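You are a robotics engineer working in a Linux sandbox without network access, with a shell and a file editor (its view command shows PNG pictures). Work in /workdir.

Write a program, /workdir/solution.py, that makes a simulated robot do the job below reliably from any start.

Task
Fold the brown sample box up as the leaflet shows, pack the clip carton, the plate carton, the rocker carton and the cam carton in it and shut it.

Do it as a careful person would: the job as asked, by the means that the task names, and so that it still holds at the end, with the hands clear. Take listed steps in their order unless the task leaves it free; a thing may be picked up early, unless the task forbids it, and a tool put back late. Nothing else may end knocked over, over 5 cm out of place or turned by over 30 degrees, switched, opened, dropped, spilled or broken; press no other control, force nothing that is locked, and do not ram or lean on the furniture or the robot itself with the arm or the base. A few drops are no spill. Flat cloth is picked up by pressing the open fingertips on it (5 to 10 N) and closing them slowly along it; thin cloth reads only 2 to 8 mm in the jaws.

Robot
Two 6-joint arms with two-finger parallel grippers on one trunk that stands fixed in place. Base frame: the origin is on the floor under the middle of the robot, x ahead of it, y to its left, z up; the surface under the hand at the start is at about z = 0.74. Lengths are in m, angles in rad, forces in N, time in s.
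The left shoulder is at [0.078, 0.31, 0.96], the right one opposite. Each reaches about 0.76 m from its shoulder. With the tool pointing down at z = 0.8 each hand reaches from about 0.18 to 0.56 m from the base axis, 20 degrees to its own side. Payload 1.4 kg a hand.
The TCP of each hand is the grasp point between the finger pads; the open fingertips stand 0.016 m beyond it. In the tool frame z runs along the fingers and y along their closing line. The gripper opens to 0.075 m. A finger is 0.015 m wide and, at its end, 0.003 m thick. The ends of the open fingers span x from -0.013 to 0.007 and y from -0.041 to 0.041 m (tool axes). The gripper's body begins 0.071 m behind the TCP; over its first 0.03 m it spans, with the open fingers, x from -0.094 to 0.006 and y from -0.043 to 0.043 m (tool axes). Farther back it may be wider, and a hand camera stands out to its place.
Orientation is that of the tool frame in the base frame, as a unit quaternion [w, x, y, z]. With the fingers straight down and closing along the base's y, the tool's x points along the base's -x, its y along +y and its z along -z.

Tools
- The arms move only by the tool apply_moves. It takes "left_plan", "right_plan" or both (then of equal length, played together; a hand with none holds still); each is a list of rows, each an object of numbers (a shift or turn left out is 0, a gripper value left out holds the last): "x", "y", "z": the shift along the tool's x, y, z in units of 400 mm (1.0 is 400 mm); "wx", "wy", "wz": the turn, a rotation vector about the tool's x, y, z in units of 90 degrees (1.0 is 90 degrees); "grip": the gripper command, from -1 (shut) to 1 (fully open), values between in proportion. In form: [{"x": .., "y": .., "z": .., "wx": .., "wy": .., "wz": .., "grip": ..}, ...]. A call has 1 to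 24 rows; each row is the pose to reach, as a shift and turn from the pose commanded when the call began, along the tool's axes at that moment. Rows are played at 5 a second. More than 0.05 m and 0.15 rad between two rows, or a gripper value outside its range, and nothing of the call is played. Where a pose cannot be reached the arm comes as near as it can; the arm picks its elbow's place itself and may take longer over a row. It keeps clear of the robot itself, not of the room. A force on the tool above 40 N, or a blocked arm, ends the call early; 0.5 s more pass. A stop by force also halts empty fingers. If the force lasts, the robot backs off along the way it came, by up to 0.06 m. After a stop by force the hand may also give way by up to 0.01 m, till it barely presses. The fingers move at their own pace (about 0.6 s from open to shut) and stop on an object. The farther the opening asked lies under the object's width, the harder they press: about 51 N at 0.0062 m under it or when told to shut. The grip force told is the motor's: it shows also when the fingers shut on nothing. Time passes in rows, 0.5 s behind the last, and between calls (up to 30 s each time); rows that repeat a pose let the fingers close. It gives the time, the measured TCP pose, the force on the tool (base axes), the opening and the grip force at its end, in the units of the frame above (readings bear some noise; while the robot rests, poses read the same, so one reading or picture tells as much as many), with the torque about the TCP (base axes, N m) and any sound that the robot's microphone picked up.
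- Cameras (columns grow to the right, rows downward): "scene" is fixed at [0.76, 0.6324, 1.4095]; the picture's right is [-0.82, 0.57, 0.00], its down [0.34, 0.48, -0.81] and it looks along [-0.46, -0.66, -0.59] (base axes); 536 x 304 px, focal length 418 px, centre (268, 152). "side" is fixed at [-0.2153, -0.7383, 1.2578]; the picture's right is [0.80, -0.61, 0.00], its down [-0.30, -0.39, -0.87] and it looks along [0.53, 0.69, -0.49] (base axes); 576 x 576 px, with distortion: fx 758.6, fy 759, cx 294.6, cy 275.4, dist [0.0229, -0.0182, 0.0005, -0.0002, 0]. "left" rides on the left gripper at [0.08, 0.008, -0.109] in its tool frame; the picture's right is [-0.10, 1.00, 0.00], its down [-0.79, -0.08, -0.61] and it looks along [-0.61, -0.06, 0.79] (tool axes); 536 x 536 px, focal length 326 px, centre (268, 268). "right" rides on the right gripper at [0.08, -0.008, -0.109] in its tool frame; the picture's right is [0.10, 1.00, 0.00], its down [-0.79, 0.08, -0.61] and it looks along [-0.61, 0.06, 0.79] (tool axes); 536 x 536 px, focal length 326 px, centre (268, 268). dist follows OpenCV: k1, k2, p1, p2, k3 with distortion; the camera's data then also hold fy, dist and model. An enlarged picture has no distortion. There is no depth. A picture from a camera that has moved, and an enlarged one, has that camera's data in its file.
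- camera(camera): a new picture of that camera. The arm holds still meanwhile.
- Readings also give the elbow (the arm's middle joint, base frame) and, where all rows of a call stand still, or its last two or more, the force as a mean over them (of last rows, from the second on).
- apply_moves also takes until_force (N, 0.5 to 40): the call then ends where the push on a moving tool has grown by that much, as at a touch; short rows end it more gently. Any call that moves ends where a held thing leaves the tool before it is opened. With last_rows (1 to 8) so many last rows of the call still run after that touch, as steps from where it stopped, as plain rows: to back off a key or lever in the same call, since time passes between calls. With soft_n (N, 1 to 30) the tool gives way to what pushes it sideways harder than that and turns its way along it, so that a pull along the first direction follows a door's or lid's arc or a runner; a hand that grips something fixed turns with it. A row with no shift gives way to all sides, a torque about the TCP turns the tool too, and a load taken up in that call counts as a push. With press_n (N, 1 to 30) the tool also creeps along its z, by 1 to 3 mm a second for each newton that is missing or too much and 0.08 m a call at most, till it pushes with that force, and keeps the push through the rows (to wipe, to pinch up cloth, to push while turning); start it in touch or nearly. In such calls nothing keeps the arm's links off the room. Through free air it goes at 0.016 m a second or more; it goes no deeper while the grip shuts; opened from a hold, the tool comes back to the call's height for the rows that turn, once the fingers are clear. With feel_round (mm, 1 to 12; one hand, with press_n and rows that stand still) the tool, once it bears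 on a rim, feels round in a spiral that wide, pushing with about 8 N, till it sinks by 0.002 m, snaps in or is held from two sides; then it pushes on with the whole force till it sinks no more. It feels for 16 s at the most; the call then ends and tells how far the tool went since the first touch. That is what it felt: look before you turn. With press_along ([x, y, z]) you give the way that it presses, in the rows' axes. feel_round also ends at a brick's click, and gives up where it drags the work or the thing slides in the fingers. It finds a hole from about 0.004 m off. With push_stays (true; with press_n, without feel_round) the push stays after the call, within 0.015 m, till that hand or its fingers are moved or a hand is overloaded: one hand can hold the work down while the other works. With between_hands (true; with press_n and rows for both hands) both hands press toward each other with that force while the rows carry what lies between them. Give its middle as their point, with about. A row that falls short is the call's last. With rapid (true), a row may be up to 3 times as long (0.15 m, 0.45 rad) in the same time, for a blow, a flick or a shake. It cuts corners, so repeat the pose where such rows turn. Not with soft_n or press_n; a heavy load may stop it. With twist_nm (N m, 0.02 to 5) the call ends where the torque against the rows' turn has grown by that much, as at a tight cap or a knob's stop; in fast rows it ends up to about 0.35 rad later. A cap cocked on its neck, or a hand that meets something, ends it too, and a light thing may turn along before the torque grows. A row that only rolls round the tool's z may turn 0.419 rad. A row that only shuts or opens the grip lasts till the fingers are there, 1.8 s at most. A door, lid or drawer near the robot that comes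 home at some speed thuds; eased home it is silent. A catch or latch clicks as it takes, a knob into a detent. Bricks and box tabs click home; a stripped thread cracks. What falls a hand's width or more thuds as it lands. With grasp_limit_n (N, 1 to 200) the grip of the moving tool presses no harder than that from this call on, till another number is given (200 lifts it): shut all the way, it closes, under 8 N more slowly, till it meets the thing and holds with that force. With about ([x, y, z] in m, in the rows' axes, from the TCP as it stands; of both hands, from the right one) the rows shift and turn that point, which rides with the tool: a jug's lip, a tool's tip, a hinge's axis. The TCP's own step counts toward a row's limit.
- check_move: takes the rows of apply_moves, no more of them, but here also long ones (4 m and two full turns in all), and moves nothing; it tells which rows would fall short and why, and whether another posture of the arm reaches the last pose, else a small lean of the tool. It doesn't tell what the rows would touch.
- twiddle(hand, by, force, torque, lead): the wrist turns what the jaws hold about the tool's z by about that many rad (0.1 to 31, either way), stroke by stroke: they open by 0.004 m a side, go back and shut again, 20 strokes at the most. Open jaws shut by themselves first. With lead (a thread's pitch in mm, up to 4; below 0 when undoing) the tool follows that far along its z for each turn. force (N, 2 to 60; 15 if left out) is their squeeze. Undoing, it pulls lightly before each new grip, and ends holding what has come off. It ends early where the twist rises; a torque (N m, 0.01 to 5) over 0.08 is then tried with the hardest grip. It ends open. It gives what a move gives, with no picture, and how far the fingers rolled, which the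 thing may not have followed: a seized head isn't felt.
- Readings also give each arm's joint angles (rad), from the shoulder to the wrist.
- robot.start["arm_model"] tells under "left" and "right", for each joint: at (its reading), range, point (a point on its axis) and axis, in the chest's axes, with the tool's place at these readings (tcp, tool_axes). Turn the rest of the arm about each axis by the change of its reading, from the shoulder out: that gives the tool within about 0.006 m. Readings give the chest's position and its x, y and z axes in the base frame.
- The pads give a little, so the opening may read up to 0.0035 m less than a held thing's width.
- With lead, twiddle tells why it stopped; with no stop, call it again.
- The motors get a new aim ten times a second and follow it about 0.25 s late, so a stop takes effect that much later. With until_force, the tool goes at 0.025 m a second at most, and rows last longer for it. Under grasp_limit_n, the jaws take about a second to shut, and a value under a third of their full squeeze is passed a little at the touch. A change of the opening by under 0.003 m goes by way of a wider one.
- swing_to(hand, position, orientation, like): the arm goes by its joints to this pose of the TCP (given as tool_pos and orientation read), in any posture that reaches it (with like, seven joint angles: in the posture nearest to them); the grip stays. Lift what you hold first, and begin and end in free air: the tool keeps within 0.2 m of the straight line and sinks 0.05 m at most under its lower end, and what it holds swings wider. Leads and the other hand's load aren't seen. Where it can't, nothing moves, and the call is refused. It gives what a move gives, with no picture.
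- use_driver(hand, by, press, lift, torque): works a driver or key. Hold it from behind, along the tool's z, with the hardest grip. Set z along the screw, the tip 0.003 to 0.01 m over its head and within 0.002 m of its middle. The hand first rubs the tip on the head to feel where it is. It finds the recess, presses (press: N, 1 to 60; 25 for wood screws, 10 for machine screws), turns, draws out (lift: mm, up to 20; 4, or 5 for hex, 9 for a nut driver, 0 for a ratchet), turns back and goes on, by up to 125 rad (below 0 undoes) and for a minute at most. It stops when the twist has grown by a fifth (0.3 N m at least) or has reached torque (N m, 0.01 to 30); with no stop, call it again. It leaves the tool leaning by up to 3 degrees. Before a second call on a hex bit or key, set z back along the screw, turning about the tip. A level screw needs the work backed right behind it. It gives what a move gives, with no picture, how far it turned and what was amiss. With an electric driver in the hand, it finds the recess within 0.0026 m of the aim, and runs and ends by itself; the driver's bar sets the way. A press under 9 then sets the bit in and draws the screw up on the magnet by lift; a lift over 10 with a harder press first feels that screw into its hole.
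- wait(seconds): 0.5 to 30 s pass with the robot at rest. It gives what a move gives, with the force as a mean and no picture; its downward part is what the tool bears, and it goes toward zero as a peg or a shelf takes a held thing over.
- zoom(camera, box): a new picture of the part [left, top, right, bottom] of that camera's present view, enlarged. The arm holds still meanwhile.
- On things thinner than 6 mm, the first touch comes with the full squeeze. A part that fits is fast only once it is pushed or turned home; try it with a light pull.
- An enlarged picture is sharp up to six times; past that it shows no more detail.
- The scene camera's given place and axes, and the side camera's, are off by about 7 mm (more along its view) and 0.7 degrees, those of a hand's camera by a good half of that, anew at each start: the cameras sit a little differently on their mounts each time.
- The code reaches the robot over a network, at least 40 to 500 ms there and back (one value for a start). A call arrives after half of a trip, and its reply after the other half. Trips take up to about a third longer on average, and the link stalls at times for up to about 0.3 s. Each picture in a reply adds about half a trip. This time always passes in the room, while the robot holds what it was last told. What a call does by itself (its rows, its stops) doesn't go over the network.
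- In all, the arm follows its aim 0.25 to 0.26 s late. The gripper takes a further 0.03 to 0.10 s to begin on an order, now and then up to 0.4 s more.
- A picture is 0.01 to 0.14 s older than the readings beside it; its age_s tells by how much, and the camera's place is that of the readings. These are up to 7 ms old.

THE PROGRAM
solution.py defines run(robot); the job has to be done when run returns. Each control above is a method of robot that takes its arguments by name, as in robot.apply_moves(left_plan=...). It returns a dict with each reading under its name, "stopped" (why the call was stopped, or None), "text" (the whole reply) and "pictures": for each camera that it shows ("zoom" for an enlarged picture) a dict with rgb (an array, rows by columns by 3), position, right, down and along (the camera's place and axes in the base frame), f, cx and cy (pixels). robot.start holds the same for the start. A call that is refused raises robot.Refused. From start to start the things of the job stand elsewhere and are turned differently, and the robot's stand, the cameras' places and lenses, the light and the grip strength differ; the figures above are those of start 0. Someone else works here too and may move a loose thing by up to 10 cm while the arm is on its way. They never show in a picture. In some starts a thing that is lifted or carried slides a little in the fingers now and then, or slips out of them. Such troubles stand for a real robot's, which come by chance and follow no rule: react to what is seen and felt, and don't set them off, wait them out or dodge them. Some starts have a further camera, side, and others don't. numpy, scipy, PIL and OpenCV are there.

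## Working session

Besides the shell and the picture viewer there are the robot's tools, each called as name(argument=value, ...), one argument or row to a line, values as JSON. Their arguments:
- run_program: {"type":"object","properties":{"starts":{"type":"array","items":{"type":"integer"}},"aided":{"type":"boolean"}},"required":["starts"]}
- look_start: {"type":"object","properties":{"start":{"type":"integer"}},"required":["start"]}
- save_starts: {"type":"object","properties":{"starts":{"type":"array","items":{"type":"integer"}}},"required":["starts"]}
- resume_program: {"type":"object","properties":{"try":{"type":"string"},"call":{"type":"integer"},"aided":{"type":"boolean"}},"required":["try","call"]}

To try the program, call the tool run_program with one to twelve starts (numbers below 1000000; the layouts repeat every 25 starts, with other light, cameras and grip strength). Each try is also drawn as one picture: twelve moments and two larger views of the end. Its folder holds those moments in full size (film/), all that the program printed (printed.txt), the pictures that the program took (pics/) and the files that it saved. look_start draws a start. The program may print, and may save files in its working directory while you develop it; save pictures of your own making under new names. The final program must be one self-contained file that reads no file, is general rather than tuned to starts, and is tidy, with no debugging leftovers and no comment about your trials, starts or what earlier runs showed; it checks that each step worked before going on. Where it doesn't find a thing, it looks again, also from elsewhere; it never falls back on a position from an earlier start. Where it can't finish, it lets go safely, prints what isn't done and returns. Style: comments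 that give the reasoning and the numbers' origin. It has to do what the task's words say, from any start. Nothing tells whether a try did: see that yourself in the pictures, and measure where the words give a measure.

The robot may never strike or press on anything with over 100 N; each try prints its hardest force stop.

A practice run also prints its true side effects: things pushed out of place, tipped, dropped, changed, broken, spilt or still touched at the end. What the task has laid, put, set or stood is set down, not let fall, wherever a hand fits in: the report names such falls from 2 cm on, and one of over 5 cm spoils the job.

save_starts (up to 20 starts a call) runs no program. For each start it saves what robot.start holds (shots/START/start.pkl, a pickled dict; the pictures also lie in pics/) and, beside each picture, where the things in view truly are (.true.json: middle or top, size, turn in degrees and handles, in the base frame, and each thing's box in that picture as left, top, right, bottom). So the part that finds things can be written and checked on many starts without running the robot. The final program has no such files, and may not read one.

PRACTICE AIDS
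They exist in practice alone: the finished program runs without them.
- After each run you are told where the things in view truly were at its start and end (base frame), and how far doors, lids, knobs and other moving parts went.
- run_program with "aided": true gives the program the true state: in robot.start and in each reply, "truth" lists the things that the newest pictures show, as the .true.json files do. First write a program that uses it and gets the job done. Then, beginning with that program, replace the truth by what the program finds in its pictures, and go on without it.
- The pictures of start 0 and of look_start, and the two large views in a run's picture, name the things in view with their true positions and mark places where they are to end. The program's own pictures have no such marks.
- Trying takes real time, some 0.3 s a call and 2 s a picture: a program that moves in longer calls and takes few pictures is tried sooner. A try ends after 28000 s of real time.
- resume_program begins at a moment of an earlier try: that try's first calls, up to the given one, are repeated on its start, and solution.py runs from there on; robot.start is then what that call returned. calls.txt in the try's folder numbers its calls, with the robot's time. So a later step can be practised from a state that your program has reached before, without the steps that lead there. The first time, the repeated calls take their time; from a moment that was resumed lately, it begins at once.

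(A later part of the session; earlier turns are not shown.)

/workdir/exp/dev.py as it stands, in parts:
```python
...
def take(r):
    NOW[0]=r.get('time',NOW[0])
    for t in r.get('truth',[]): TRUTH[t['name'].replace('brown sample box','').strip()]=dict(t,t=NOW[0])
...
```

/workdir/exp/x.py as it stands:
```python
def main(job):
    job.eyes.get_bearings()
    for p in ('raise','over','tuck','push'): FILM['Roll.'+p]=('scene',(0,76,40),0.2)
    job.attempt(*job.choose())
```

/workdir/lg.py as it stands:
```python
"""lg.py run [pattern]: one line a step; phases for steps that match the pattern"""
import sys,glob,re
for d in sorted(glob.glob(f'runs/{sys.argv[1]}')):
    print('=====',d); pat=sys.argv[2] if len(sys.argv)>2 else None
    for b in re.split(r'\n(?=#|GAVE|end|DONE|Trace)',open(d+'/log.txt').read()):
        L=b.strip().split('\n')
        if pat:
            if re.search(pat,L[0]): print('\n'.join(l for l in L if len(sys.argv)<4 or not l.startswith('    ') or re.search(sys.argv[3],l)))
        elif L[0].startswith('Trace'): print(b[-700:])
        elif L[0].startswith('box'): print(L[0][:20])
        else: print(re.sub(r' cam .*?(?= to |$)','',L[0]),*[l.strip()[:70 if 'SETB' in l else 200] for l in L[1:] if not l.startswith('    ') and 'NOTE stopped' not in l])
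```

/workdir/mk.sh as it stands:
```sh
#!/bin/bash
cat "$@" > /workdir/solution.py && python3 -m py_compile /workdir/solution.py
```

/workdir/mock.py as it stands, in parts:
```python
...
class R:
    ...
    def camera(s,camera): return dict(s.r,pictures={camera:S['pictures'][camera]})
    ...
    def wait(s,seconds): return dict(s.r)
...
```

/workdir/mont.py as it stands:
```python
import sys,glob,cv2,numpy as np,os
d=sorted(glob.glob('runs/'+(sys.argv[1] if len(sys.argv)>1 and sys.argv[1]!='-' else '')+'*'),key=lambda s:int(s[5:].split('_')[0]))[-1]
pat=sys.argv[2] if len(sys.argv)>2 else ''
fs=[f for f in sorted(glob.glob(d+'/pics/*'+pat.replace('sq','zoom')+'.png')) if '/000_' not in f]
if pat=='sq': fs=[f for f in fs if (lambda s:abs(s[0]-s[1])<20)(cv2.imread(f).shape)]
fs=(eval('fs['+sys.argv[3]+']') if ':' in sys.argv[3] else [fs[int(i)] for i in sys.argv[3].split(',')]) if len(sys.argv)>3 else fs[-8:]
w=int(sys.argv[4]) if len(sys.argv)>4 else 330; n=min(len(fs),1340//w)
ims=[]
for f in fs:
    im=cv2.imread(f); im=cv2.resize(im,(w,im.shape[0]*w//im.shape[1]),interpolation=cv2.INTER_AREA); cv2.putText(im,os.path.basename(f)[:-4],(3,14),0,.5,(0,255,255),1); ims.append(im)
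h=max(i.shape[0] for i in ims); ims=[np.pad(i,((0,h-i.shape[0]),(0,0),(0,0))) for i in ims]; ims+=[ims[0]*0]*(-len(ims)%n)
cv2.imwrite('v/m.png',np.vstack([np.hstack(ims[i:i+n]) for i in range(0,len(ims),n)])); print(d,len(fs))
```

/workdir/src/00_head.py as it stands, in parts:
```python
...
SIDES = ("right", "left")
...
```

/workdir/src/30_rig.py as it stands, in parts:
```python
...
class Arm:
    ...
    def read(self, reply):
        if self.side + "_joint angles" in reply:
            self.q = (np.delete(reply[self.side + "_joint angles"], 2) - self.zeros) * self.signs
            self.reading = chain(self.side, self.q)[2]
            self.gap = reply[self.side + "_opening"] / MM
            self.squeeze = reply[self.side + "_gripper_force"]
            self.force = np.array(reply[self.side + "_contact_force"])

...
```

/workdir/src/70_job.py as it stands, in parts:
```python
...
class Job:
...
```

```bash
cd /workdir && sed -n 296,331p src/70_job.py; echo ------; cat exp/dev.py exp/aid.py
```

```text
            if steps[0].name not in self.goals:
                self.goals[steps[0].name] = self.layout.place_for(steps)
            place = self.goals[steps[0].name]
            if np.dot(apart(place, scene.box), (1, 0.1)) > 0.008 or move[1].room < 0:
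                move = self.layout.slide_toward(place)
        if move[1].room < 0:
            raise Setback(f"the {move[0].name} is out of reach")
        if isinstance(move[0], Shut) and len(scene.packed) < len(CARTON_COLOURS):
            return self.layout.packing()
        return self.layout.clearing(*self.layout.zone(*move, scene.box)) or move

    def attempt(self, step, plan):
        scene, earlier = self.scene, (self.scene.box, dict(self.scene.folds))
        try:
            Hands(self.mover, self.eyes, step, plan).perform()
            scene.folds.update(step.result)
            if step.name == "box":
                scene.move_box(scene.box @ step.moves[-1])
            elif step.name in scene.cartons:
                scene.cartons[step.name] = scene.box @ step.target
        except Setback as setback:
            print(f"{step.name}: {setback}")
            self.mover.let_go()
        if step.name in scene.cartons:
            self.eyes.look_at_carton(step.name)
        else:
            self.eyes.look_at_box(step.name, earlier)

    def work(self):
        for _ in range(70):
            move = self.choose()
            if move is None:
                return
            self.attempt(*move)


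------
import pickle,time,traceback
TXT=open('texts.txt','w'); LOG=open('log.txt','w'); PK=open('shots.pkl','wb')
np.set_printoptions(precision=3,suppress=True,linewidth=200)
def log(*a):
    print(' '.join(map(str,a)).replace("'",'').replace('right ','R').replace('left ','L').replace('np.float64','').replace(' carton','').replace('. ',' ').replace('.]',']'),file=LOG); LOG.flush()
TRUTH={}; NOW=[0]; CALLS=[0]; TAG=['']; JOB=[]
_call=Rig.call
def take(r):
    NOW[0]=r.get('time',NOW[0])
    for t in r.get('truth',[]): TRUTH[t['name'].replace('brown sample box','').strip()]=dict(t,t=NOW[0])
def dump(**d): pickle.dump(d,PK); PK.flush()
def state(): s=JOB[0].scene; return dict(box=s.box,folds=dict(s.folds),cartons=dict(s.cartons))
def call(self,name,**a):
    CALLS[0]+=1; r=_call(self,name,**a); take(r)
    print(CALLS[0],name,r['text'],file=TXT,flush=True)
    for l in r['text'].split('\n'):
        if not l.startswith(('left_','right_','time','chest','taken','left joints','right joints','stops so')) and 'times; it has' not in l: log('  NOTE',l[:160])
    if r.get('pictures') and a['camera'] in SIDES:
        dump(kind='shot',cam=a['camera'],pic=r['pictures'][a['camera']],read={h:(x.q,x.gap) for h,x in self.arms.items()},truth=dict(TRUTH),t=NOW[0],tag=TAG[0],call=CALLS[0],**state())
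    return r
Rig.call=call
def angles(age=0): return {k:v['now'] for k,v in TRUTH.items() if 'now' in v and v['t']>=NOW[0]-age}
def true_box():
    b=TRUTH['']; return on_table(*b['centre'][:2],b['yaw']-180)
SEEN={}
def changes(A,SEEN=SEEN,tol=2.5):
    d={k:round(v) for k,v in A.items() if abs(v-SEEN.get(k,0))>tol}; SEEN.update(d); return d
FIXED={}
def zoom(job,cam,at=(0,0,30),size=0.35):
    rig=job.mover.rig
    if cam not in FIXED: FIXED[cam]=rig.call('camera',camera=cam)['pictures'][cam]
    c=FIXED[cam]; p=apply(job.scene.box,np.array(at)*MM)
    d=np.array([c['right'],c['down'],c['along']])@(p-c['position']); u,v=c['cx']+c['f']*d[0]/d[2],c['cy']+c['f']*d[1]/d[2]
    H,W=c['rgb'].shape[:2]; b=min(H/2,c['f']*size/2/d[2]); a=b*W/H
    u=np.clip(u,a,W-a); v=np.clip(v,b,H-b)
    rig.call('zoom',camera=cam,box=[int(u-a),int(v-b),int(u+a),int(v+b)])
FILM={}; PHASE=['']
def ints(v): return ','.join(str(int(round(x))) for x in v)
def state_of(h,side,k):
    arm=h.rig.arms[side]; Bi=inv(h.frame)
    return f'err {ints((apply(Bi@arm.pose,k.at)-apply(k.T,k.at))/MM)} gap {arm.gap:.0f}/{k.gap:.0f} sq {arm.squeeze:.0f} F {ints(Bi[:3,:3]@arm.force)}'
_go=Hands.go
def go(self,phase,*a,**k):
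    PHASE[0]=phase; _go(self,phase,*a,**k); more=''
    f=FILM.get(type(self.step).__name__+'.'+phase)
    if f: zoom(JOB[0],*f); more=changes(angles(),PHASE_SEEN)
    log(f'    {phase}:',state_of(self,self.side,self.plan.way.phases[phase][-1]),more)
Hands.go=go; PHASE_SEEN={}
def describe(w):
    R=list(w.phases.values())[1][0].T; return f'cam {bearing(R[:,0]):.0f} lean {math.acos(-R[2,2]*.99999)/DEG:.0f}>{bearing(-R[:,2]):.0f} x{R[0,3]/MM:.0f}'
def pl(T): return ints(place_of(T)*(1000,1000,1))
_attempt=Job.attempt; _perform=Hands.perform
def perform(self):
    PHASE[0]='approach'
    try: _perform(self)
    except Setback as e: log('  SETBACK',PHASE[0],str(e)[:90]); raise
Hands.perform=perform
def attempt(self,step,plan):
    to=self.scene.box@step.moves[-1] if step.name=='box' else self.scene.box@step.target if hasattr(step,'target') else None
    log(f'#{CALLS[0]} {type(step).__name__} {step.name} {plan.side[0]}{plan.room/MM:.0f}',describe(plan.way),'|',*map(describe,plan.helps),'' if to is None else 'to '+pl(to))
    dump(kind='step',type=type(step).__name__,name=step.name,result=step.result,call=CALLS[0],**state()); TAG[0]=step.name
    _attempt(self,step,plan); s=self.scene
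    log('  =>',pl(s.cartons[step.name]) if step.name in s.cartons else pl(s.box),changes(s.folds),extra(self))
def extra(job): return ''
Job.attempt=attempt
_bearings=Eyes.get_bearings
def bearings(self):
    _bearings(self); dump(kind='cal',errors={h:a.errors for h,a in self.arms.items()},ground=vars(self.scene.ground),**state()); log('box',pl(self.scene.box),{n:pl(c) for n,c in self.scene.cartons.items()})
    if '' in TRUTH: GAUGE[0]=pose(p=self.scene.box[:3,3]-true_box()[:3,3])
Eyes.get_bearings=bearings; GAUGE=[np.eye(4)]
def main(job): job.eyes.get_bearings(); job.work(); log('DONE')
def run(robot):
    take(robot.start); job=Job(robot); JOB.append(job); dump(kind='start',start=robot.start); t=time.time()
    try: main(job)
    except Setback as e: log('GAVE UP',e)
    except Exception: log(traceback.format_exc())
    log(f'end {NOW[0]:.0f}s real {time.time()-t:.0f}s calls {CALLS[0]}')
def track(self,views,name,earlier):
    if len(angles(15))<14: self.mover.rig.call('camera',camera='scene')
    self.scene.move_box(GAUGE[0]@true_box()); self.scene.folds.update(angles(15))
def confirm(self,side,name):
    TAG[0]='confirm '+name; self.picture(side); TAG[0]=name
Eyes.track=track; Eyes.confirm=confirm
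COUNT={}
_attempt2=Job.attempt
def attempt2(self,step,plan):
    k=(type(step).__name__,step.name); COUNT[k]=COUNT.get(k,0)+1
    if COUNT[k]>{'Pinch':6,'Slide':9,'Shift':8,'Carry':5,'Shut':1,'Roll':1}.get(k[0],3): raise Setback(f'too many {k}')
    _attempt2(self,step,plan)
Job.attempt=attempt2
```

```bash
cd /workdir && python3 - <<'E'
import re
s=open('exp/dev.py').read()
s=s.replace("    take(robot.start); job=Job(robot)","""    if not all(h in robot.start.get('pictures',{}) for h in SIDES):
        pics={}
        for h in SIDES: r=robot.camera(camera=h); pics[h]=r['pictures'][h]
        robot.start.update(robot.wait(seconds=0.5)); robot.start['pictures']=pics
    take(robot.start); job=Job(robot)""")
open('exp/dev.py','w').write(s)
E
./mk.sh src/*.py exp/dev.py exp/aid.py exp/state.py exp/x.py; python3 lg.py '055_start11' 'Roll'
```

```text
===== runs/055_start11
#348 Roll front wall l9 cam -163 lean 44>133 x-41 | cam -137 lean 32>-60 x6 cam 130 lean 0>-180 x60 
    down: err 1,-1,2 gap 3/3 sq 0 F -2,1,1 
    raise: err 2,-9,12 gap 3/3 sq 0 F -2,3,1 
    over: err 2,-9,25 gap 50/50 sq 0 F -4,5,9 
    tuck: err 5,-23,37 gap 50/50 sq 0 F -3,1,11 
    close: err 4,-27,30 gap 38/37 sq 0 F -3,2,12 
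    push: err 6,-27,28 gap 23/27 sq 0 F -3,0,12 
    shut: err 6,-26,30 gap 0/12 sq 39 F -3,2,14 
    held: err 7,-26,24 gap 0/10 sq 39 F 0,-4,9 
    held: err 7,-25,24 gap 0/10 sq 39 F 0,-2,8 
    open: err 9,-18,31 gap 75/75 sq 0 F -2,1,5 
    leave: err 1,-2,-2 gap 75/75 sq 0 F 0,0,-1 
  => 397,-172,0 {front wall: 43, inner wall: 54, Lfront ear: 82, Rfront ear: 80}
```

resume_program(
  try="055_start11",
  call=348,
  aided=true,
)

```text
start 11: the program ran to its end; ended at 679 s after 40 calls; force stops 0; side effects: none; picture: runs/057_start11/film.png
truly, at the start (base frame, m): brown sample box middle [0.326, -0.135, 0.741], turned 179.0 degrees; clip carton middle [0.424, 0.205, 0.75], turned -6.0 degrees; brown sample box inside top [0.326, -0.136, 0.743], turned 179.0 degrees; plate carton middle [0.568, 0.138, 0.75], turned 155.0 degrees; rocker carton middle [0.296, 0.133, 0.75], turned -175.0 degrees; cam carton middle [0.393, 0.101, 0.75], turned -72.0 degrees; brown sample box right front ear middle [0.228, -0.032, 0.741], turned to -0.0 degrees (shut 90.0, open 0.0); rocker middle [0.405, 0.303, 0.747], turned -84.0 degrees; brown sample box front wall middle [0.327, -0.035, 0.741], turned to -0.0 degrees (shut 90.0, open 0.0); brown sample box wall top middle [0.328, -0.01, 0.741], turned to -0.0 degrees (shut 90.0, open 0.0); dimmer knob middle [0.33, 0.35, 0.747], turned -90.0 degrees; brown sample box right side middle [0.227, -0.134, 0.741], turned to 0.0 degrees (shut 90.0, open 0.0); brown sample box inner wall middle [0.328, 0.016, 0.741], turned to 0.0 degrees (shut 90.0, open 0.0); rocker middle [0.405, 0.359, 0.747], turned -94.0 degrees; lamp lens middle [0.33, 0.41, 0.746], turned -90.0 degrees; rocker middle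 [0.405, 0.415, 0.747], turned -87.0 degrees
truly, at the end (base frame, m): brown sample box middle [0.395, -0.165, 0.741], turned 180.0 degrees; clip carton middle [0.424, 0.205, 0.75], turned -6.0 degrees; brown sample box inside top [0.395, -0.167, 0.743], turned 180.0 degrees; plate carton middle [0.568, 0.138, 0.75], turned 155.0 degrees; rocker carton middle [0.296, 0.133, 0.75], turned -175.0 degrees; cam carton middle [0.393, 0.101, 0.75], turned -72.0 degrees; brown sample box right back ear middle [0.337, -0.237, 0.77], turned to 92.1 degrees (shut 90.0, open 0.0); brown sample box left back ear middle [0.453, -0.24, 0.77], turned to 85.5 degrees (shut 90.0, open 0.0); brown sample box back wall middle [0.395, -0.264, 0.741], turned to -0.0 degrees (shut 90.0, open 0.0); brown sample box right side middle [0.313, -0.165, 0.763], turned to 74.1 degrees (shut 90.0, open 0.0); brown sample box right lid wing middle [0.306, -0.361, 0.742], turned to 0.1 degrees (shut 90.0, open 0.0); brown sample box lid middle [0.395, -0.358, 0.741], turned to 0.0 degrees (shut 90.0, open 0.0); brown sample box left side middle [0.478, -0.165, 0.763], turned to 75.4 degrees (shut 90.0, open 0.0); brown sample box left lid wing middle [0.484, -0.361, 0.742], turned to 0.1 degrees (shut 90.0, open 0.0); brown sample box right front ear middle [0.34, -0.087, 0.771], turned to 80.9 degrees (shut 90.0, open 0.0); brown sample box lid flap middle [0.395, -0.448, 0.742], turned to 0.1 degrees (shut 90.0, open 0.0)
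truly, parts that move: brown sample box right front ear turns from 90 (shut) to 0 (open) degrees: -0 at the start, -0 to 136 on the way, 80.9 at the end; brown sample box front wall turns from 90 (shut) to 0 (open) degrees: -0 at the start, -0 to 92 on the way, 45 at the end; brown sample box wall top turns from 90 (shut) to 0 (open) degrees: -0 at the start, -0 to 15.8 on the way, 4.8 at the end; brown sample box right side turns from 90 (shut) to 0 (open) degrees: 0 at the start, 0 to 91.7 on the way, 74.1 at the end; brown sample box inner wall turns from 90 (shut) to 0 (open) degrees: 0 at the start, 0 to 101.1 on the way, 56 at the end; brown sample box right lid wing turns from 90 (shut) to 0 (open) degrees: 0.1 at the start, 0.1 to 0.1 on the way, 0.1 at the end; brown sample box right back ear turns from 90 (shut) to 0 (open) degrees: 92.2 at the start, 92.1 to 92.2 on the way, 92.1 at the end; brown sample box lid turns from 90 (shut) to 0 (open) degrees: 0 at the start, 0 to 0 on the way, 0 at the end
```

```bash
cd /workdir && cat runs/057_start11/log.txt; python3 mont.py - zoom 0: 660
```

```text
box 395,-182,-1 {clip: 426,208,172, plate: 569,139,-26, rocker: 296,140,12, cam: 392,101,109}
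#348 Roll front wall l9 cam -163 lean 44>133 x-41 | cam -137 lean 32>-60 x6 cam 130 lean 0>-180 x60 
    down: err 1,0,2 gap 3/3 sq 0 F 0,0,1 
    raise: err 1,-9,13 gap 3/3 sq 0 F -2,5,1 {inner wall: 38, wall top: 11, front wall: 70}
    over: err 4,-8,24 gap 49/50 sq 0 F -3,4,13 {Rfront ear: 100, inner wall: 92, wall top: 16, front wall: 59}
    tuck: err 5,-21,35 gap 49/50 sq 0 F -3,1,12 {Rfront ear: 127, Rside: 84, Lside: 84, Lfront ear: 126, front wall: 78}
    close: err 6,-24,29 gap 37/37 sq 0 F -3,-1,12 
    push: err 7,-29,27 gap 23/27 sq 0 F 0,-3,13 {Rfront ear: 136, Rside: 91, wall top: 13, Lside: 91, Lfront ear: 136, front wall: 89}
    shut: err 7,-30,28 gap 0/12 sq 42 F -3,1,13 
    held: err 8,-29,22 gap 0/10 sq 42 F 0,-3,7 
    held: err 9,-28,22 gap 0/10 sq 42 F 1,-3,7 
    open: err 10,-22,32 gap 75/75 sq 0 F -3,1,7 
    leave: err 1,-2,-2 gap 75/75 sq 0 F 2,-3,1 
  => 395,-165,0 {front wall: 45, inner wall: 56, Lfront ear: 89, Rfront ear: 81} 
end 678s real 57s calls 385
runs/057_start11 4
```

View /workdir/v/m.png

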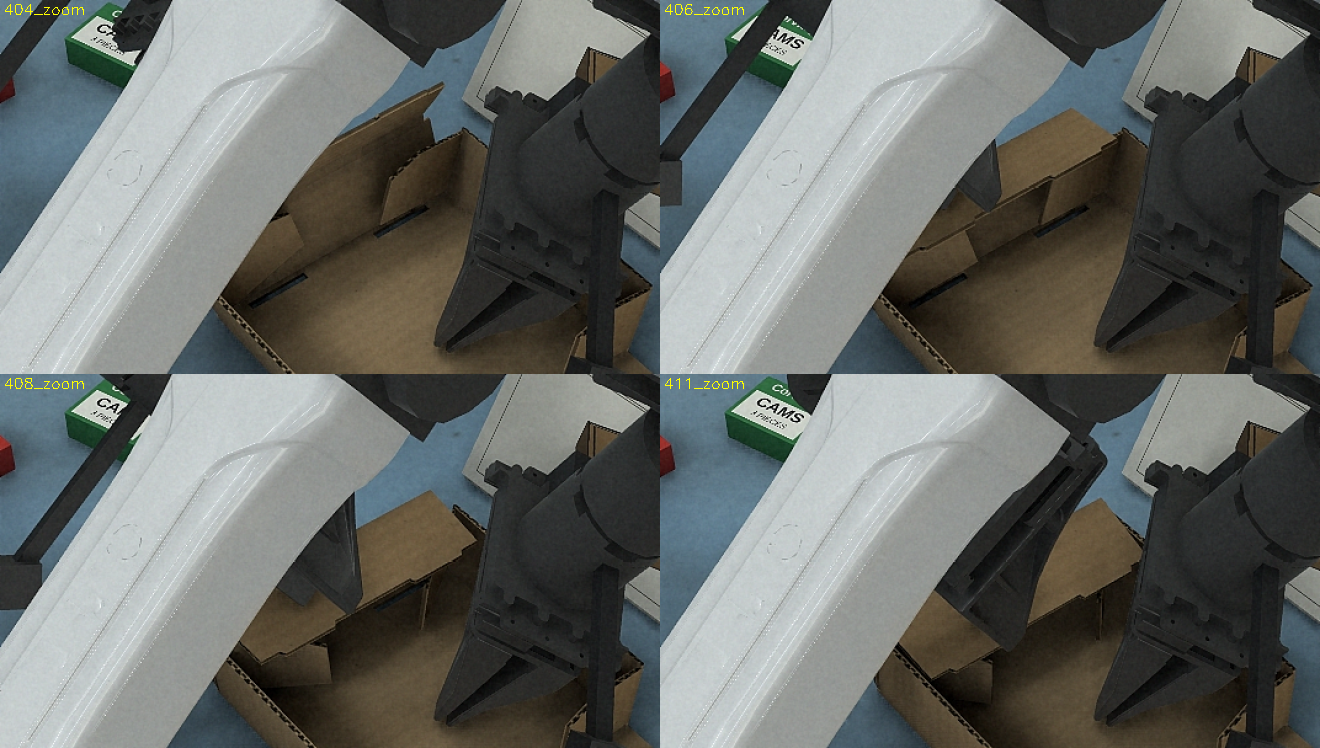

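```bash
cd /workdir && python3 lg.py '055_start22' 'Ear' | cut -c1-150 | head -64; python3 lg.py '055_start6' 'Ear'| cut -c1-150 | head -34;  python3 lg.py '055_start11' 'Ear'| cut -c1-150 | head -44
```

```text
===== runs/055_start22
#245 Ear Lback ear r18 cam -140 lean 0>-180 x95 | cam -179 lean 18>150 x-38 
    down: err -1,1,2 gap 56/56 sq 0 F 0,0,1 
    grip: err 4,-13,0 gap 18/0 sq 0 F 2,-2,1 
    open: err 0,-2,1 gap 70/70 sq 1 F 1,0,0 
    sweep: err 5,0,1 gap 70/70 sq 0 F 1,-2,2 
    hop: err -2,1,1 gap 62/62 sq 0 F 0,1,1 
    nip: err 2,9,2 gap 44/26 sq 1 F 2,-6,1 
    shut: err 2,3,1 gap 9/8 sq 0 F 1,-3,2 
    leave: err 0,-2,-3 gap 62/62 sq 0 F 0,0,-1 
  => 369,-10,-67 {Lback ear: 86}
#352 Ear Rback ear r9 cam -40 lean 15>-40 x-91 | cam 180 lean 0>-180 x-40 
    down: err 0,1,3 gap 56/56 sq 0 F 1,0,1 
    grip: err -4,-19,2 gap 9/0 sq 1 F 0,-2,4 
    open: err 5,11,4 gap 70/70 sq 0 F -1,-1,1 
    sweep: err -2,10,5 gap 70/70 sq 0 F 0,-2,-1 
    hop: err 0,-1,0 gap 63/62 sq 0 F 1,-4,1 
    nip: err -1,18,7 gap 44/26 sq 0 F -1,2,0 
    shut: err -4,4,3 gap 8/8 sq 0 F 0,4,0 
    leave: err 0,-1,-3 gap 62/62 sq 0 F -1,-2,-1 
  => 396,33,-31 {Rback ear: 10}
#373 Ear Rback ear r8 cam -40 lean 0>-180 x-86 | cam 180 lean 0>-180 x0 
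    down: err -1,1,2 gap 56/56 sq 0 F 0,-1,1 
    grip: err -3,-9,0 gap 18/0 sq 0 F -1,0,0 
    open: err 2,-1,2 gap 70/70 sq 1 F 0,-6,0 
    sweep: err -2,5,3 gap 70/70 sq 0 F -1,-2,1 
    hop: err 0,2,2 gap 66/62 sq 4 F 0,-4,1 
    nip: err -2,16,3 gap 32/26 sq 0 F 0,-6,0 
    shut: err -2,4,1 gap 10/8 sq 0 F 0,-1,0 
    leave: err -1,-4,-3 gap 62/62 sq 0 F 0,0,-2 
  => 396,33,-31 {Rback ear: 52}
#394 Ear Rback ear r32 cam -40 lean 0>-180 x-61 | cam 180 lean 0>-180 x0 
    down: err -1,1,3 gap 57/56 sq 0 F 0,0,1 
    grip: err -1,-1,0 gap 19/0 sq 0 F 0,-2,1 
    open: err 2,7,3 gap 70/70 sq 0 F -1,-2,1 
    sweep: err -2,4,3 gap 70/70 sq 0 F 0,-3,1 
    hop: err 1,0,3 gap 67/62 sq 0 F 0,1,0 
    nip: err 1,-4,5 gap 59/26 sq 12 F 0,-4,2 
    shut: err 8,-8,6 gap 57/8 sq 12 F 2,0,3 
    leave: err 1,-2,-4 gap 62/62 sq 0 F 1,0,-1 
  => 396,33,-31 {Rback ear: 60}
GAVE UP too many (Ear, Rback ear)
===== runs/055_start6
#215 Ear Lback ear r47 cam -140 lean 0>-180 x96 | cam -135 lean 0>-180 x0 
    down: err 3,2,6 gap 56/56 sq 0 F 0,1,2 
    grip: err 1,-7,1 gap 15/0 sq 0 F 5,1,-1 
    open: err -3,-3,0 gap 70/70 sq 1 F 2,-2,1 
    sweep: err 11,2,3 gap 70/70 sq 0 F -1,-1,1 
    hop: err 2,1,3 gap 62/62 sq 0 F 1,0,0 
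    nip: err 5,7,-1 gap 48/26 sq 12 F 2,0,0 
    shut: err -3,2,0 gap 48/8 sq 11 F -2,-1,0 
    leave: err -2,3,-5 gap 62/62 sq 0 F 2,0,-1 
  => 404,-141,0 {Lside: 65, Lback ear: 73}
#252 Ear Lback ear r47 cam -140 lean 0>-180 x63 | cam -135 lean 0>-180 x-40 
    down: err 2,0,3 gap 56/56 sq 0 F 2,-1,0 
    grip: err 1,-1,-2 gap 20/0 sq 0 F 4,0,-2 
    open: err -5,1,-1 gap 70/70 sq 0 F -3,0,0 
    sweep: err 8,4,2 gap 70/70 sq 0 F -1,-1,1 
    hop: err -1,1,4 gap 62/62 sq 0 F -1,0,1 
    nip: err 7,7,-1 gap 50/26 sq 11 F 2,0,0 
    shut: err -2,2,1 gap 50/8 sq 10 F -3,-1,-1 
    leave: err -1,0,-5 gap 62/62 sq 0 F 1,-1,-2 
  => 375,-147,1 {Lside: 61}
#290 Ear Lback ear r33 cam -140 lean 0>-180 x63 | cam -135 lean 0>-180 x0 
    down: err 1,0,2 gap 56/56 sq 0 F 0,0,2 
    grip: err 0,-3,-1 gap 11/0 sq 2 F 4,0,0 
    open: err -6,2,-2 gap 70/70 sq 0 F 1,-1,0 
    sweep: err 7,4,1 gap 70/70 sq 0 F -2,-1,1 
    hop: err 1,2,2 gap 64/62 sq 0 F 4,2,-2 
    nip: err 5,6,-1 gap 50/26 sq 11 F -1,-2,0 
    shut: err -3,1,0 gap 50/8 sq 10 F -2,0,0 
    leave: err -2,3,-7 gap 62/62 sq 0 F -2,0,-1 
  => 330,-153,4 {Lside: 66}
GAVE UP too many (Ear, Lback ear)
===== runs/055_start11
#193 Ear Lback ear r32 cam -140 lean 0>-180 x92 | cam -135 lean 0>-180 x-40 
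    down: err 3,0,5 gap 56/56 sq 0 F 4,-1,1 
    grip: err 1,-8,-1 gap 21/0 sq 1 F -1,-3,0 
    open: err -4,-2,-2 gap 70/70 sq 1 F -1,-2,0 
    sweep: err 9,0,2 gap 70/70 sq 0 F -4,-3,1 
    hop: err 1,1,2 gap 66/62 sq 3 F 4,1,-1 
    nip: err 2,9,-2 gap 41/26 sq 2 F -1,-1,1 
    shut: err 2,1,2 gap 6/8 sq 26 F 2,1,0 
    leave: err -3,1,-4 gap 62/62 sq 0 F 0,-1,-1 
  => 370,-150,0 {Lback ear: 87}
#214 Ear Rback ear r30 cam 140 lean 0>-180 x-82 | cam 135 lean 0>-180 x-40 
    down: err 0,0,2 gap 56/56 sq 0 F 0,0,2 
    grip: err -5,-4,0 gap 20/0 sq 0 F 0,-2,-1 
    open: err 3,1,1 gap 70/70 sq 0 F -3,-2,1 
    sweep: err -5,0,1 gap 70/70 sq 1 F 0,-1,1 
    hop: err 1,0,1 gap 62/62 sq 0 F -2,0,-1 
    nip: err -4,4,2 gap 26/26 sq 0 F -1,-1,1 
    shut: err -1,0,0 gap 7/8 sq 3 F 0,0,1 
    leave: err -3,2,-2 gap 62/62 sq 0 F 0,0,-3 
  => 371,-150,0 {Rback ear: 93}
#235 Ear Lfront ear l43 cam 140 lean 30>140 x85 | cam -90 lean 0>-180 x0 
    down: err 2,0,5 gap 56/56 sq 0 F 0,0,1 
    grip: err 4,13,-3 gap 20/0 sq 0 F -2,5,1 
    open: err -4,-1,2 gap 70/70 sq 0 F 3,0,-1 
    sweep: err 5,-5,7 gap 70/70 sq 0 F -1,3,1 
    hop: err 0,-1,3 gap 62/62 sq 0 F 4,-3,0 
    nip: err 7,-12,8 gap 24/26 sq 0 F 7,-4,0 
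  NOTE stopped in row 8 (Lhand): the held thing Lthe tool; the commanded pose is now the measured one
  SETBACK shut stopped in row 8 (Lhand): the held thing Lthe tool; the commanded pose is now the 
  => 372,-153,-1 {Lfront ear: 100}
#261 Ear Rfront ear l21 cam 40 lean 15>40 x-89 | cam -90 lean 0>-180 x0 
    down: err 2,0,3 gap 57/56 sq 0 F 0,0,1 
    grip: err -2,6,1 gap 11/0 sq 0 F -1,3,1 
    open: err 4,-6,4 gap 70/70 sq 1 F -3,4,1 
    sweep: err -4,-5,4 gap 70/70 sq 0 F -3,4,0 
    hop: err 2,-1,4 gap 62/62 sq 0 F 1,0,0 
    nip: err -1,-10,6 gap 38/26 sq 1 F 2,-1,0 
    shut: err -1,-5,3 gap 7/8 sq 21 F -2,2,2 
    leave: err -2,2,-4 gap 62/62 sq 0 F -1,1,-1 
  => 372,-153,-1 {Rfront ear: 88}
#415 Ear Rfront ear l10 cam 40 lean 15>40 x-52 | cam -135 lean 0>-180 x0 
    down: err 6,-4,14 gap 56/56 sq 1 F 1,0,5 
    grip: err 4,-4,17 gap 34/0 sq 12 F -3,3,6 
```

```bash
cd /workdir && ls runs | tr '\n' ' '; echo; for d in runs/0[0-4]*; do f=$d/log.txt; [ -f $f ] || f=$d/printed.txt; n=$(grep -c 'ear' $f); m=$(grep -c 'front wall' $f); echo -n "$(basename $d):$n/$m "; done
```

```text
003_start11 004_start17 005_start11 006_start11 007_start17 008_start11 009_start11 010_start11 011_start11 012_start11 013_start11 014_start11 015_start11 016_start11 017_start11 018_start11 019_start11 020_start11 021_start11 022_start11 023_start11 024_start11 025_start11 026_start11 027_start11 028_start11 029_start11 030_start11 031_start11 032_start11 033_start11 034_start11 035_start11 036_start11 037_start11 038_start11 039_start11 040_start11 041_start11 042_start11 043_start11 044_start11 045_start11 046_start11 047_start11 048_start11 049_start11 050_start11 051_start11 052_start11 053_start22 054_start12 054_start16 054_start18 054_start21 054_start4 054_start5 054_start6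 054_start9 055_start11 055_start22 055_start5 055_start6 056_start11 057_start11 
003_start11:1/1 004_start17:0/0 005_start11:2/1 006_start11:0/0 007_start17:0/0 008_start11:2/0 009_start11:16/0 010_start11:0/0 011_start11:0/0 012_start11:0/0 013_start11:0/0 014_start11:0/0 015_start11:0/0 016_start11:0/0 017_start11:0/0 018_start11:0/0 019_start11:1/0 020_start11:8/0 021_start11:13/0 022_start11:12/1 023_start11:17/7 024_start11:0/0 025_start11:1/0 026_start11:20/5 027_start11:33/6 028_start11:0/0 029_start11:19/3 030_start11:25/9 031_start11:5/4 032_start11:8/9 033_start11:4/4 034_start11:4/3 035_start11:2/1 036_start11:1/1 037_start11:1/1 038_start11:1/1 039_start11:1/1 040_start11:1/1 041_start11:1/1 042_start11:1/1 043_start11:3/1 044_start11:13/1 045_start11:2/1 046_start11:5/1 047_start11:4/1 048_start11:3/1 049_start11:3/1 
```

```bash
cd /workdir && for n in 022 023 026 027 029 030; do d=runs/${n}_start11; f=$d/log.txt; [ -f $f ] || f=$d/printed.txt; echo "== $n"; grep -E 'ear|front wall' $f | sed 's/err.*F [-0-9,]* //; s/left /L/g; s/right /R/g' | tr -d "'" | cut -c1-170 | tail -14; done
```

```text
== 022
gripped [ 0. -0.  2.] 179.0 0 {Rback ear: -0.7, Lback ear: -0.8, Lfront ear: -0.8}
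swept {Rside: 81.1, Rfront ear: -0.7, Lside: 74.7, Lback ear: -0.8, Lfront ear: -0.8}
gripped [ 0. -0.  2.] 179.0 0 {Rback ear: -0.7, Rfront ear: 31.9, Lback ear: -0.8}
swept {Rside: 70.6, Rback ear: -0.7, Rfront ear: 159.9, Lback ear: -0.8}
gripped [1. 0. 4.] 179.0 2 {Rfront ear: 82.5, front wall: 1.8, back wall: -1.4, Lside: 84.6, Lback ear: 50.6, Lfront ear: -0.7}
swept {Rside: 70.2, Rback ear: -0.7, Rfront ear: 82.5, Lside: 66.9, Lback ear: 147.1, Lfront ear: -0.7}
gripped [1. 0. 2.] 179.0 0 {Rside: 80.9, Rback ear: 32.6, Rfront ear: 82.5, Lfront ear: -0.7}
swept {Rside: 67.9, Rback ear: 162.7, Rfront ear: 82.5, Lside: 69.5, Lback ear: 76.0, Lfront ear: -0.7}
ears [ 1. -1.  2.] 179.0 0 {Rside: 67.5, Rback ear: 84.4, Rfront ear: 82.4, Lside: 69.5, Lback ear: 76.0, Lfront ear: -0.7}
{Rside: 67.5, Rback ear: 84.4, Rfront ear: 82.4, Lside: 69.5, Lfront ear: -0.7}
{Rside: 67.5, Rback ear: 83.9, Rfront ear: 82.1, wall top: 2.3, Lside: 69.5, inner wall: 24.4, Lfront ear: -0.7}
 [ 0. -0.  2.] 179.0 0 {Rside: 67.5, Rback ear: 83.9, Rfront ear: 82.1, wall top: 2.3, Lside: 69.5, inner wall: 24.4, Lfront ear: -0.7}
== 023
  NOTE the Lforearm leant on something, up to 18 N
  NOTE the Lforearm leant on something, up to 16 N
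swept {inner wall: 24.4, wall top: 2.3, Rfront ear: 82.1, Lfront ear: -0.7, Rside: 67.5, Lside: 69.5, Rback ear: 83.9, Lback ear: 75.5}
  NOTE the Lforearm leant on something, up to 16 N
  NOTE the Lforearm leant on something, up to 16 N
ears [ 0. -0.  2.] 179.0 0 {inner wall: 24.4, wall top: 2.3, Rfront ear: 82.1, Lfront ear: -0.7, Rside: 67.5, Lside: 69.5, Rback ear: 83.9, Lback ear: 75.5}
40 [ 9. 20.  5.] -180.0 2 {inner wall: 18.2, wall top: -0.6, front wall: -1.6, Rfront ear: 81.9, Lfront ear: -0.7, Rside: 67.5, Lside: 70.3, Rback ear: 83.8, Lback ear: 8
90 [ 9. 20.  5.] -180.0 3 {wall top: -0.6, front wall: -1.6, Rfront ear: 81.9, Lfront ear: -0.7, Rside: 67.5, Lside: 70.3, Rback ear: 83.8, Lback ear: 85.7, back wall: 2.
over [ 9. 20.  5.] -180.0 3 {wall top: -0.6, front wall: -1.6, Rfront ear: 81.9, Lfront ear: -0.7, Rside: 67.5, Lside: 70.3, Rback ear: 83.8, Lback ear: 85.8, back wall: 
open [ 9. 20.  5.] -180.0 3 {inner wall: 18.2, wall top: -0.6, front wall: -1.6, Rfront ear: 81.9, Lfront ear: -0.7, Rside: 67.5, Lside: 70.3, Rback ear: 83.8, Lback ear:
down [10. 20.  5.] -180.0 3 {inner wall: 18.3, wall top: -0.6, front wall: -1.6, Rfront ear: 74.9, Lfront ear: -0.7, Rside: 67.6, Lside: 70.2, Rback ear: 83.8, Lback ear:
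shut [10. 20.  5.] -180.0 3 {inner wall: 18.3, front wall: -1.6, Rfront ear: 74.9, Lfront ear: -0.7, Rside: 67.6, Lside: 70.2, Rback ear: 83.8, Lback ear: 85.9, back wall
free [10. 20.  5.] -180.0 3 {inner wall: 18.3, front wall: -1.6, Rfront ear: 74.9, Rside: 67.6, Lside: 70.3, Rback ear: 83.8, Lback ear: 85.8, back wall: 3.0}
 [39. 30.  2.] 157.0 0 {inner wall: 18.7, Rfront ear: 74.9, Rside: 67.6, Lside: 62.2, Rback ear: 83.7, Lback ear: 67.4}
== 026
   sweep: err [ 7. -2.  5.] gap 70/70 sq 0 F [ 3. -2. -0.] box [-0.  0.  3.] -1 1 {Lside: 70, Lfront ear: 139}
   leave: err [-1.  0. -4.] gap 70/70 sq 0 F [ 3. -3. -1.] box [-0.  0.  2.] -1 0 {Lfront ear: 71}
249s Ear Rfront ear room 31 Lcam -140 lean 0>-180 | Rcam 180 lean 0>-180
   sweep: err [-5. -1.  2.] gap 70/70 sq 0 F [ 3. -1. -0.] box [0. 0. 2.] 0 0 {Rfront ear: 147}
   leave: err [-2. -0. -6.] gap 70/70 sq 0 F [-1.  1. -1.] box [0. 0. 2.] 0 0 {Rfront ear: 75}
   lift: err [-5. -1. -6.] gap 55/63 sq 8 F [-1.  7. 17.] box [-0.  1.  2.] 0 0 {wall top: 13, Lside: 77, inner wall: 34, Lfront ear: 113}
   leave: err [ 0. -1.  3.] gap 75/75 sq 0 F [-2. -2. -0.] box [ -2. -14.   1.] 1 0 {wall top: 2, inner wall: 12, Lfront ear: 71}
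291s Roll front wall room 18 Lcam -171 lean 38>115 | Rcam 178 lean 22>-120
   raise: err [ -0. -12.  10.] gap 4/3 sq 0 F [-5.  6.  1.] box [-0.  0.  1.] 0 0 {Rfront ear: 88, front wall: 85, wall top: 10, Lside: 70, inner wall: 24, Lfront ear: 88
   over: err [-0. -7.  9.] gap 4/3 sq 0 F [-2.  4.  5.] box [-0.  0.  1.] 0 0 {Rside: 72, Rfront ear: 117, front wall: 97, wall top: 24, Lside: 72, inner wall: 43, Lfront
   open: err [ 0. -9.  7.] gap 56/56 sq 0 F [1. 0. 7.] box [-0.  0.  1.] 0 0 {inner wall: 46, Lfront ear: 117}
   tuck: err [  2. -14.  32.] gap 34/34 sq 0 F [ 0. -1. 11.] box [-0.  0.  1.] 0 0 {Rside: 74, Rfront ear: 120, Lside: 75, inner wall: 51, Lfront ear: 119}
   leave: err [-2.  2. -6.] gap 40/40 sq 0 F [ 2. -3. -1.] box [-0.  0.  1.] 0 0 {Rfront ear: 80, front wall: 60, wall top: 12, inner wall: 30, Lfront ear: 80}
  look [ 0.378 -0.136] -1 10 {Rfront ear: 78, front wall: 54, Lfront ear: 77}
== 027
311s Ear Rfront ear room 37 Lcam 40 lean 15>40 | Rcam 90 lean 0>-180
   sweep: err [-4. -3.  2.] gap 70/70 sq 0 F [-5.  7. -0.] box [-0.  0.  1.] 0 0 {Rside: 87, Rfront ear: 124, Lside: 80}
   hop: err [-1. -1.  3.] gap 50/50 sq 0 F [0. 0. 0.] box [-0.  0.  2.] 0 0 {Rfront ear: 62}
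   nip: err [ 0. 34.  8.] gap 9/7 sq 2 F [1. 3. 5.] box [-0.  0.  1.] 0 0 {Rfront ear: 96}
   leave: err [-2.  1. -4.] gap 50/50 sq 0 F [-1. -0. -2.] box [-0.  0.  1.] 0 0 {Rfront ear: 64}
   lift: err [-6. -4. -5.] gap 58/66 sq 7 F [-1.  5. 19.] box [2. 1. 2.] -1 0 {Rside: 83, wall top: 13, inner wall: 36, Lfront ear: 58}
361s Roll front wall room 19 Lcam -171 lean 38>115 | Rcam 178 lean 22>-120
   raise: err [  0. -12.   9.] gap 4/3 sq 0 F [-4.  4.  1.] box [-0.  0.  1.] 0 0 {Rside: 72, Rfront ear: 87, front wall: 84, wall top: 11, Lside: 68, inner wall: 27, Lfr
   over: err [-0. -7. 10.] gap 4/3 sq 0 F [-4.  7.  6.] box [-0.  0.  1.] 0 0 {Rfront ear: 112, front wall: 97, wall top: 19, Lside: 72, inner wall: 46, Lfront ear: 113}
   open: err [-0. -9.  7.] gap 56/56 sq 0 F [1. 0. 6.] box [-0.  0.  1.] 0 0 {Rfront ear: 114, inner wall: 50, Lfront ear: 115}
   tuck: err [  2. -14.  33.] gap 34/34 sq 0 F [ 0. -1. 12.] box [-0.  0.  1.] 0 0 {Rside: 75, Rfront ear: 116, Lside: 74, inner wall: 56}
   shut: err [  5. -26.  38.] gap 0/10 sq 42 F [-1. -2. 10.] box [-0.  0.  1.] 0 0 {Rfront ear: 114, front wall: 95, wall top: 21, Lside: 76, inner wall: 60}
   leave: err [-1.  3. -7.] gap 40/40 sq 0 F [-4.  3. -1.] box [-0.  0.  1.] 0 0 {Rside: 77, Rfront ear: 80, front wall: 59, wall top: 10, inner wall: 36, Lfront ear: 80}
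  look [ 0.371 -0.128] -2 10 {Rfront ear: 77, front wall: 53, inner wall: 34, Lfront ear: 77}
== 029
   nip: err [ 6. 25.  4.] gap 26/26 sq 1 F [-3.  9.  2.] box [ 0. -0.  1.] 0 0 {Lside: 65, Lfront ear: 104}
   shut: err [ 7. 29.  4.] gap 8/8 sq 0 F [-1.  6.  2.] box [ 0. -0.  1.] 0 0 {Lfront ear: 112}
   leave: err [-2.  2. -5.] gap 46/46 sq 0 F [ 0. -0. -1.] box [ 0. -0.  2.] -1 0 {Lfront ear: 62}
318s Ear Rfront ear room 33 Lcam 40 lean 0>-180 | Rcam 90 lean 0>-180
   nip: err [ 1. 30.  7.] gap 28/26 sq 0 F [-2.  9.  2.] box [ 0. -0.  1.] 1 0 {Rside: 81, Rfront ear: 103}
   shut: err [-2. 34.  8.] gap 9/8 sq 0 F [1. 4. 3.] box [ 0. -0.  1.] 1 0 {Rside: 78, Rfront ear: 105}
   leave: err [-0.  2. -4.] gap 46/46 sq 0 F [-0.  1. -1.] box [ 0. -0.  2.] 1 0 {Rfront ear: 65}
   lift: err [-6. -5. -5.] gap 61/66 sq 8 F [-2.  5. 20.] box [-0.  2.  2.] -1 0 {wall top: 14, Lside: 68, inner wall: 36, Lfront ear: 60}
   lift: err [ -4. -15.  -8.] gap 29/48 sq 0 F [-1.  3. 21.] box [-0.  0.  2.] 0 0 {Rfront ear: 70, wall top: 15, inner wall: 120, Lfront ear: 70}
   fold: err [-4. -8. -5.] gap 22/24 sq 0 F [-2.  4. 21.] box [-0.  0.  2.] 0 0 {Rfront ear: 76, wall top: 12, inner wall: 139, Lfront ear: 76}
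   leave: err [ 1. -0.  2.] gap 75/75 sq 0 F [-3. -3. -1.] box [-0.  0.  2.] 0 0 {Rfront ear: 65, wall top: 3, inner wall: 77, Lfront ear: 61}
420s Raise front wall room 36 Lcam 180 lean 15>-180 | Rcam 90 lean 0>-180
   raise: err [-1. 37.  0.] gap 2/3 sq 34 F [-3.  9.  1.] box [ 0. -2. 20.] 0 11 {front wall: 6, back wall: 7, lid: 4}
   leave: err [-1.  1. -5.] gap 60/60 sq 0 F [ 0.  0. -1.] box [-0.  0.  2.] 0 0 {front wall: 0, back wall: 0, lid: 0}
== 030
   leave: err [ 1. -0.  2.] gap 75/75 sq 0 F [-4. -3.  0.] box [-1. -4.  2.] 0 0 {wall top: 2, Lside: 81, inner wall: 20, Lfront ear: 88}
   lift: err [-4. -8. -4.] gap 57/60 sq 4 F [-1.  4. 21.] box [0. 0. 2.] 0 0 {wall top: 8, Lside: 86, inner wall: 66, Lfront ear: 124}
   leave: err [ 0. -1.  2.] gap 75/75 sq 0 F [-2. -1. -1.] box [-1. -6.  2.] 0 0 {wall top: 2, Lside: 81, inner wall: 33, Lfront ear: 88}
   lift: err [ -6. -14.  -8.] gap 31/49 sq 0 F [-1.  1. 23.] box [0. 0. 2.] 0 0 {wall top: 12, Lside: 84, inner wall: 109, Lfront ear: 113}
   leave: err [ 1. -0.  2.] gap 75/75 sq 0 F [-2. -2. -2.] box [ 0. -1.  2.] 0 0 {wall top: 3, Lside: 81, inner wall: 79, Lfront ear: 88}
406s Raise front wall room 35 Lcam 180 lean 15>90 | Rcam 134 lean 22>150
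   raise: err [-0. 14.  1.] gap 2/3 sq 28 F [-2.  6.  1.] box [0. 0. 1.] 0 0 {front wall: 69, inner wall: 9}
   leave: err [-1.  1. -5.] gap 60/60 sq 0 F [-2.  1. -1.] box [0. 0. 1.] 0 0 {front wall: 32, wall top: 3, inner wall: 54}
   tuck: err [-3. 15. -7.] gap 65/64 sq 1 F [-1.  2.  1.] box [0. 0. 2.] 0 0 {front wall: 20}
   close: err [ -4.  36. -11.] gap 42/42 sq 2 F [-4.  9.  2.] box [0. 0. 2.] 0 0 {front wall: 15, wall top: 7, inner wall: 84}
   push: err [-4. 41. -8.] gap 33/32 sq 2 F [2. 4. 3.] box [0. 0. 2.] 0 0 {front wall: 6, inner wall: 99}
   shut: err [-4. 49. -3.] gap 2/10 sq 33 F [2. 4. 2.] box [0. 0. 2.] 0 0 {front wall: 0, wall top: 4, inner wall: 97}
   leave: err [-3. 13. -9.] gap 40/40 sq 0 F [-0.  2. -0.] box [ 0. -1. 14.] 0 8 {front wall: 35, back wall: 4, inner wall: 67, lid: 3}
  look [ 0.378 -0.167] -2 10 {front wall: 20, back wall: 0, inner wall: 54, lid: 0}
```

```bash
cd /workdir && awk '/^36[0-6] /,/^367 /' runs/055_start22/texts.txt | grep -vE '^(left_|chest|right_(ori|wri|gri|ope))' | cut -c1-220 | head -50
```

```text
360 apply_moves time: 607.2
right_tool_pos: [0.2536, 0.0055, 0.7985]
right_contact_force: [0.7, -0.6, 1.3]
right_joint angles: [1.018, 0.422, 0.0, 2.077, 0.367, 1.395, -0.866]
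right_elbow: [0.127, -0.1909, 1.201]
right joints allow a turn about the tool's z of: [3.142, -0.175]
361 apply_moves time: 610.7
right_tool_pos: [0.2881, -0.02, 0.7957]
right_contact_force: [-1.0, -1.5, 3.5]
right_joint angles: [0.897, 0.482, 0.0, 1.986, 0.497, 1.375, -0.983]
right_elbow: [0.149, -0.1891, 1.194]
right joints allow a turn about the tool's z of: [3.142, -1.047]
362 apply_moves time: 613.0
right_tool_pos: [0.3421, 0.0096, 0.801]
right_contact_force: [-1.5, -0.2, 0.6]
right_joint angles: [0.848, 0.576, 0.0, 1.819, 0.473, 1.386, -1.042]
right_elbow: [0.168, -0.177, 1.1811]
right joints allow a turn about the tool's z of: [3.142, -0.873]
363 apply_moves time: 615.4
right_tool_pos: [0.3605, 0.0331, 0.8022]
right_contact_force: [-1.3, -1.6, -0.9]
right_joint angles: [0.841, 0.668, 0.0, 1.653, 0.548, 1.354, -1.056]
right_elbow: [0.183, -0.163, 1.167]
right joints allow a turn about the tool's z of: [3.142, -0.873]
364 apply_moves time: 619.7
right_tool_pos: [0.26, -0.0163, 0.7962]
right_contact_force: [-1.6, -3.7, 1.0]
right_joint angles: [0.969, 0.374, 0.0, 2.173, 0.236, 1.581, -0.058]
right_elbow: [0.1262, -0.2039, 1.206]
right joints allow a turn about the tool's z of: [2.094, -0.698]
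365 apply_moves time: 622.6
right_tool_pos: [0.3079, 0.0487, 0.8061]
right_contact_force: [0.3, 2.3, 0.1]
right_joint angles: [0.962, 0.552, 0.0, 1.859, 0.298, 1.574, -0.068]
right_elbow: [0.151, -0.1699, 1.185]
right joints allow a turn about the tool's z of: [2.094, -1.92]
366 apply_moves time: 625.1
right_tool_pos: [0.2924, 0.0478, 0.801]
right_contact_force: [1.7, 3.4, 0.0]
right_mean force: [-0.07, 0.3, 0.44]
right_joint angles: [0.986, 0.567, 0.0, 1.845, 0.351, 1.571, -0.042]
right_elbow: [0.149, -0.1649, 1.183]
right joints allow a turn about the tool's z of: [2.094, -2.094]
367 apply_moves time: 627.2
```

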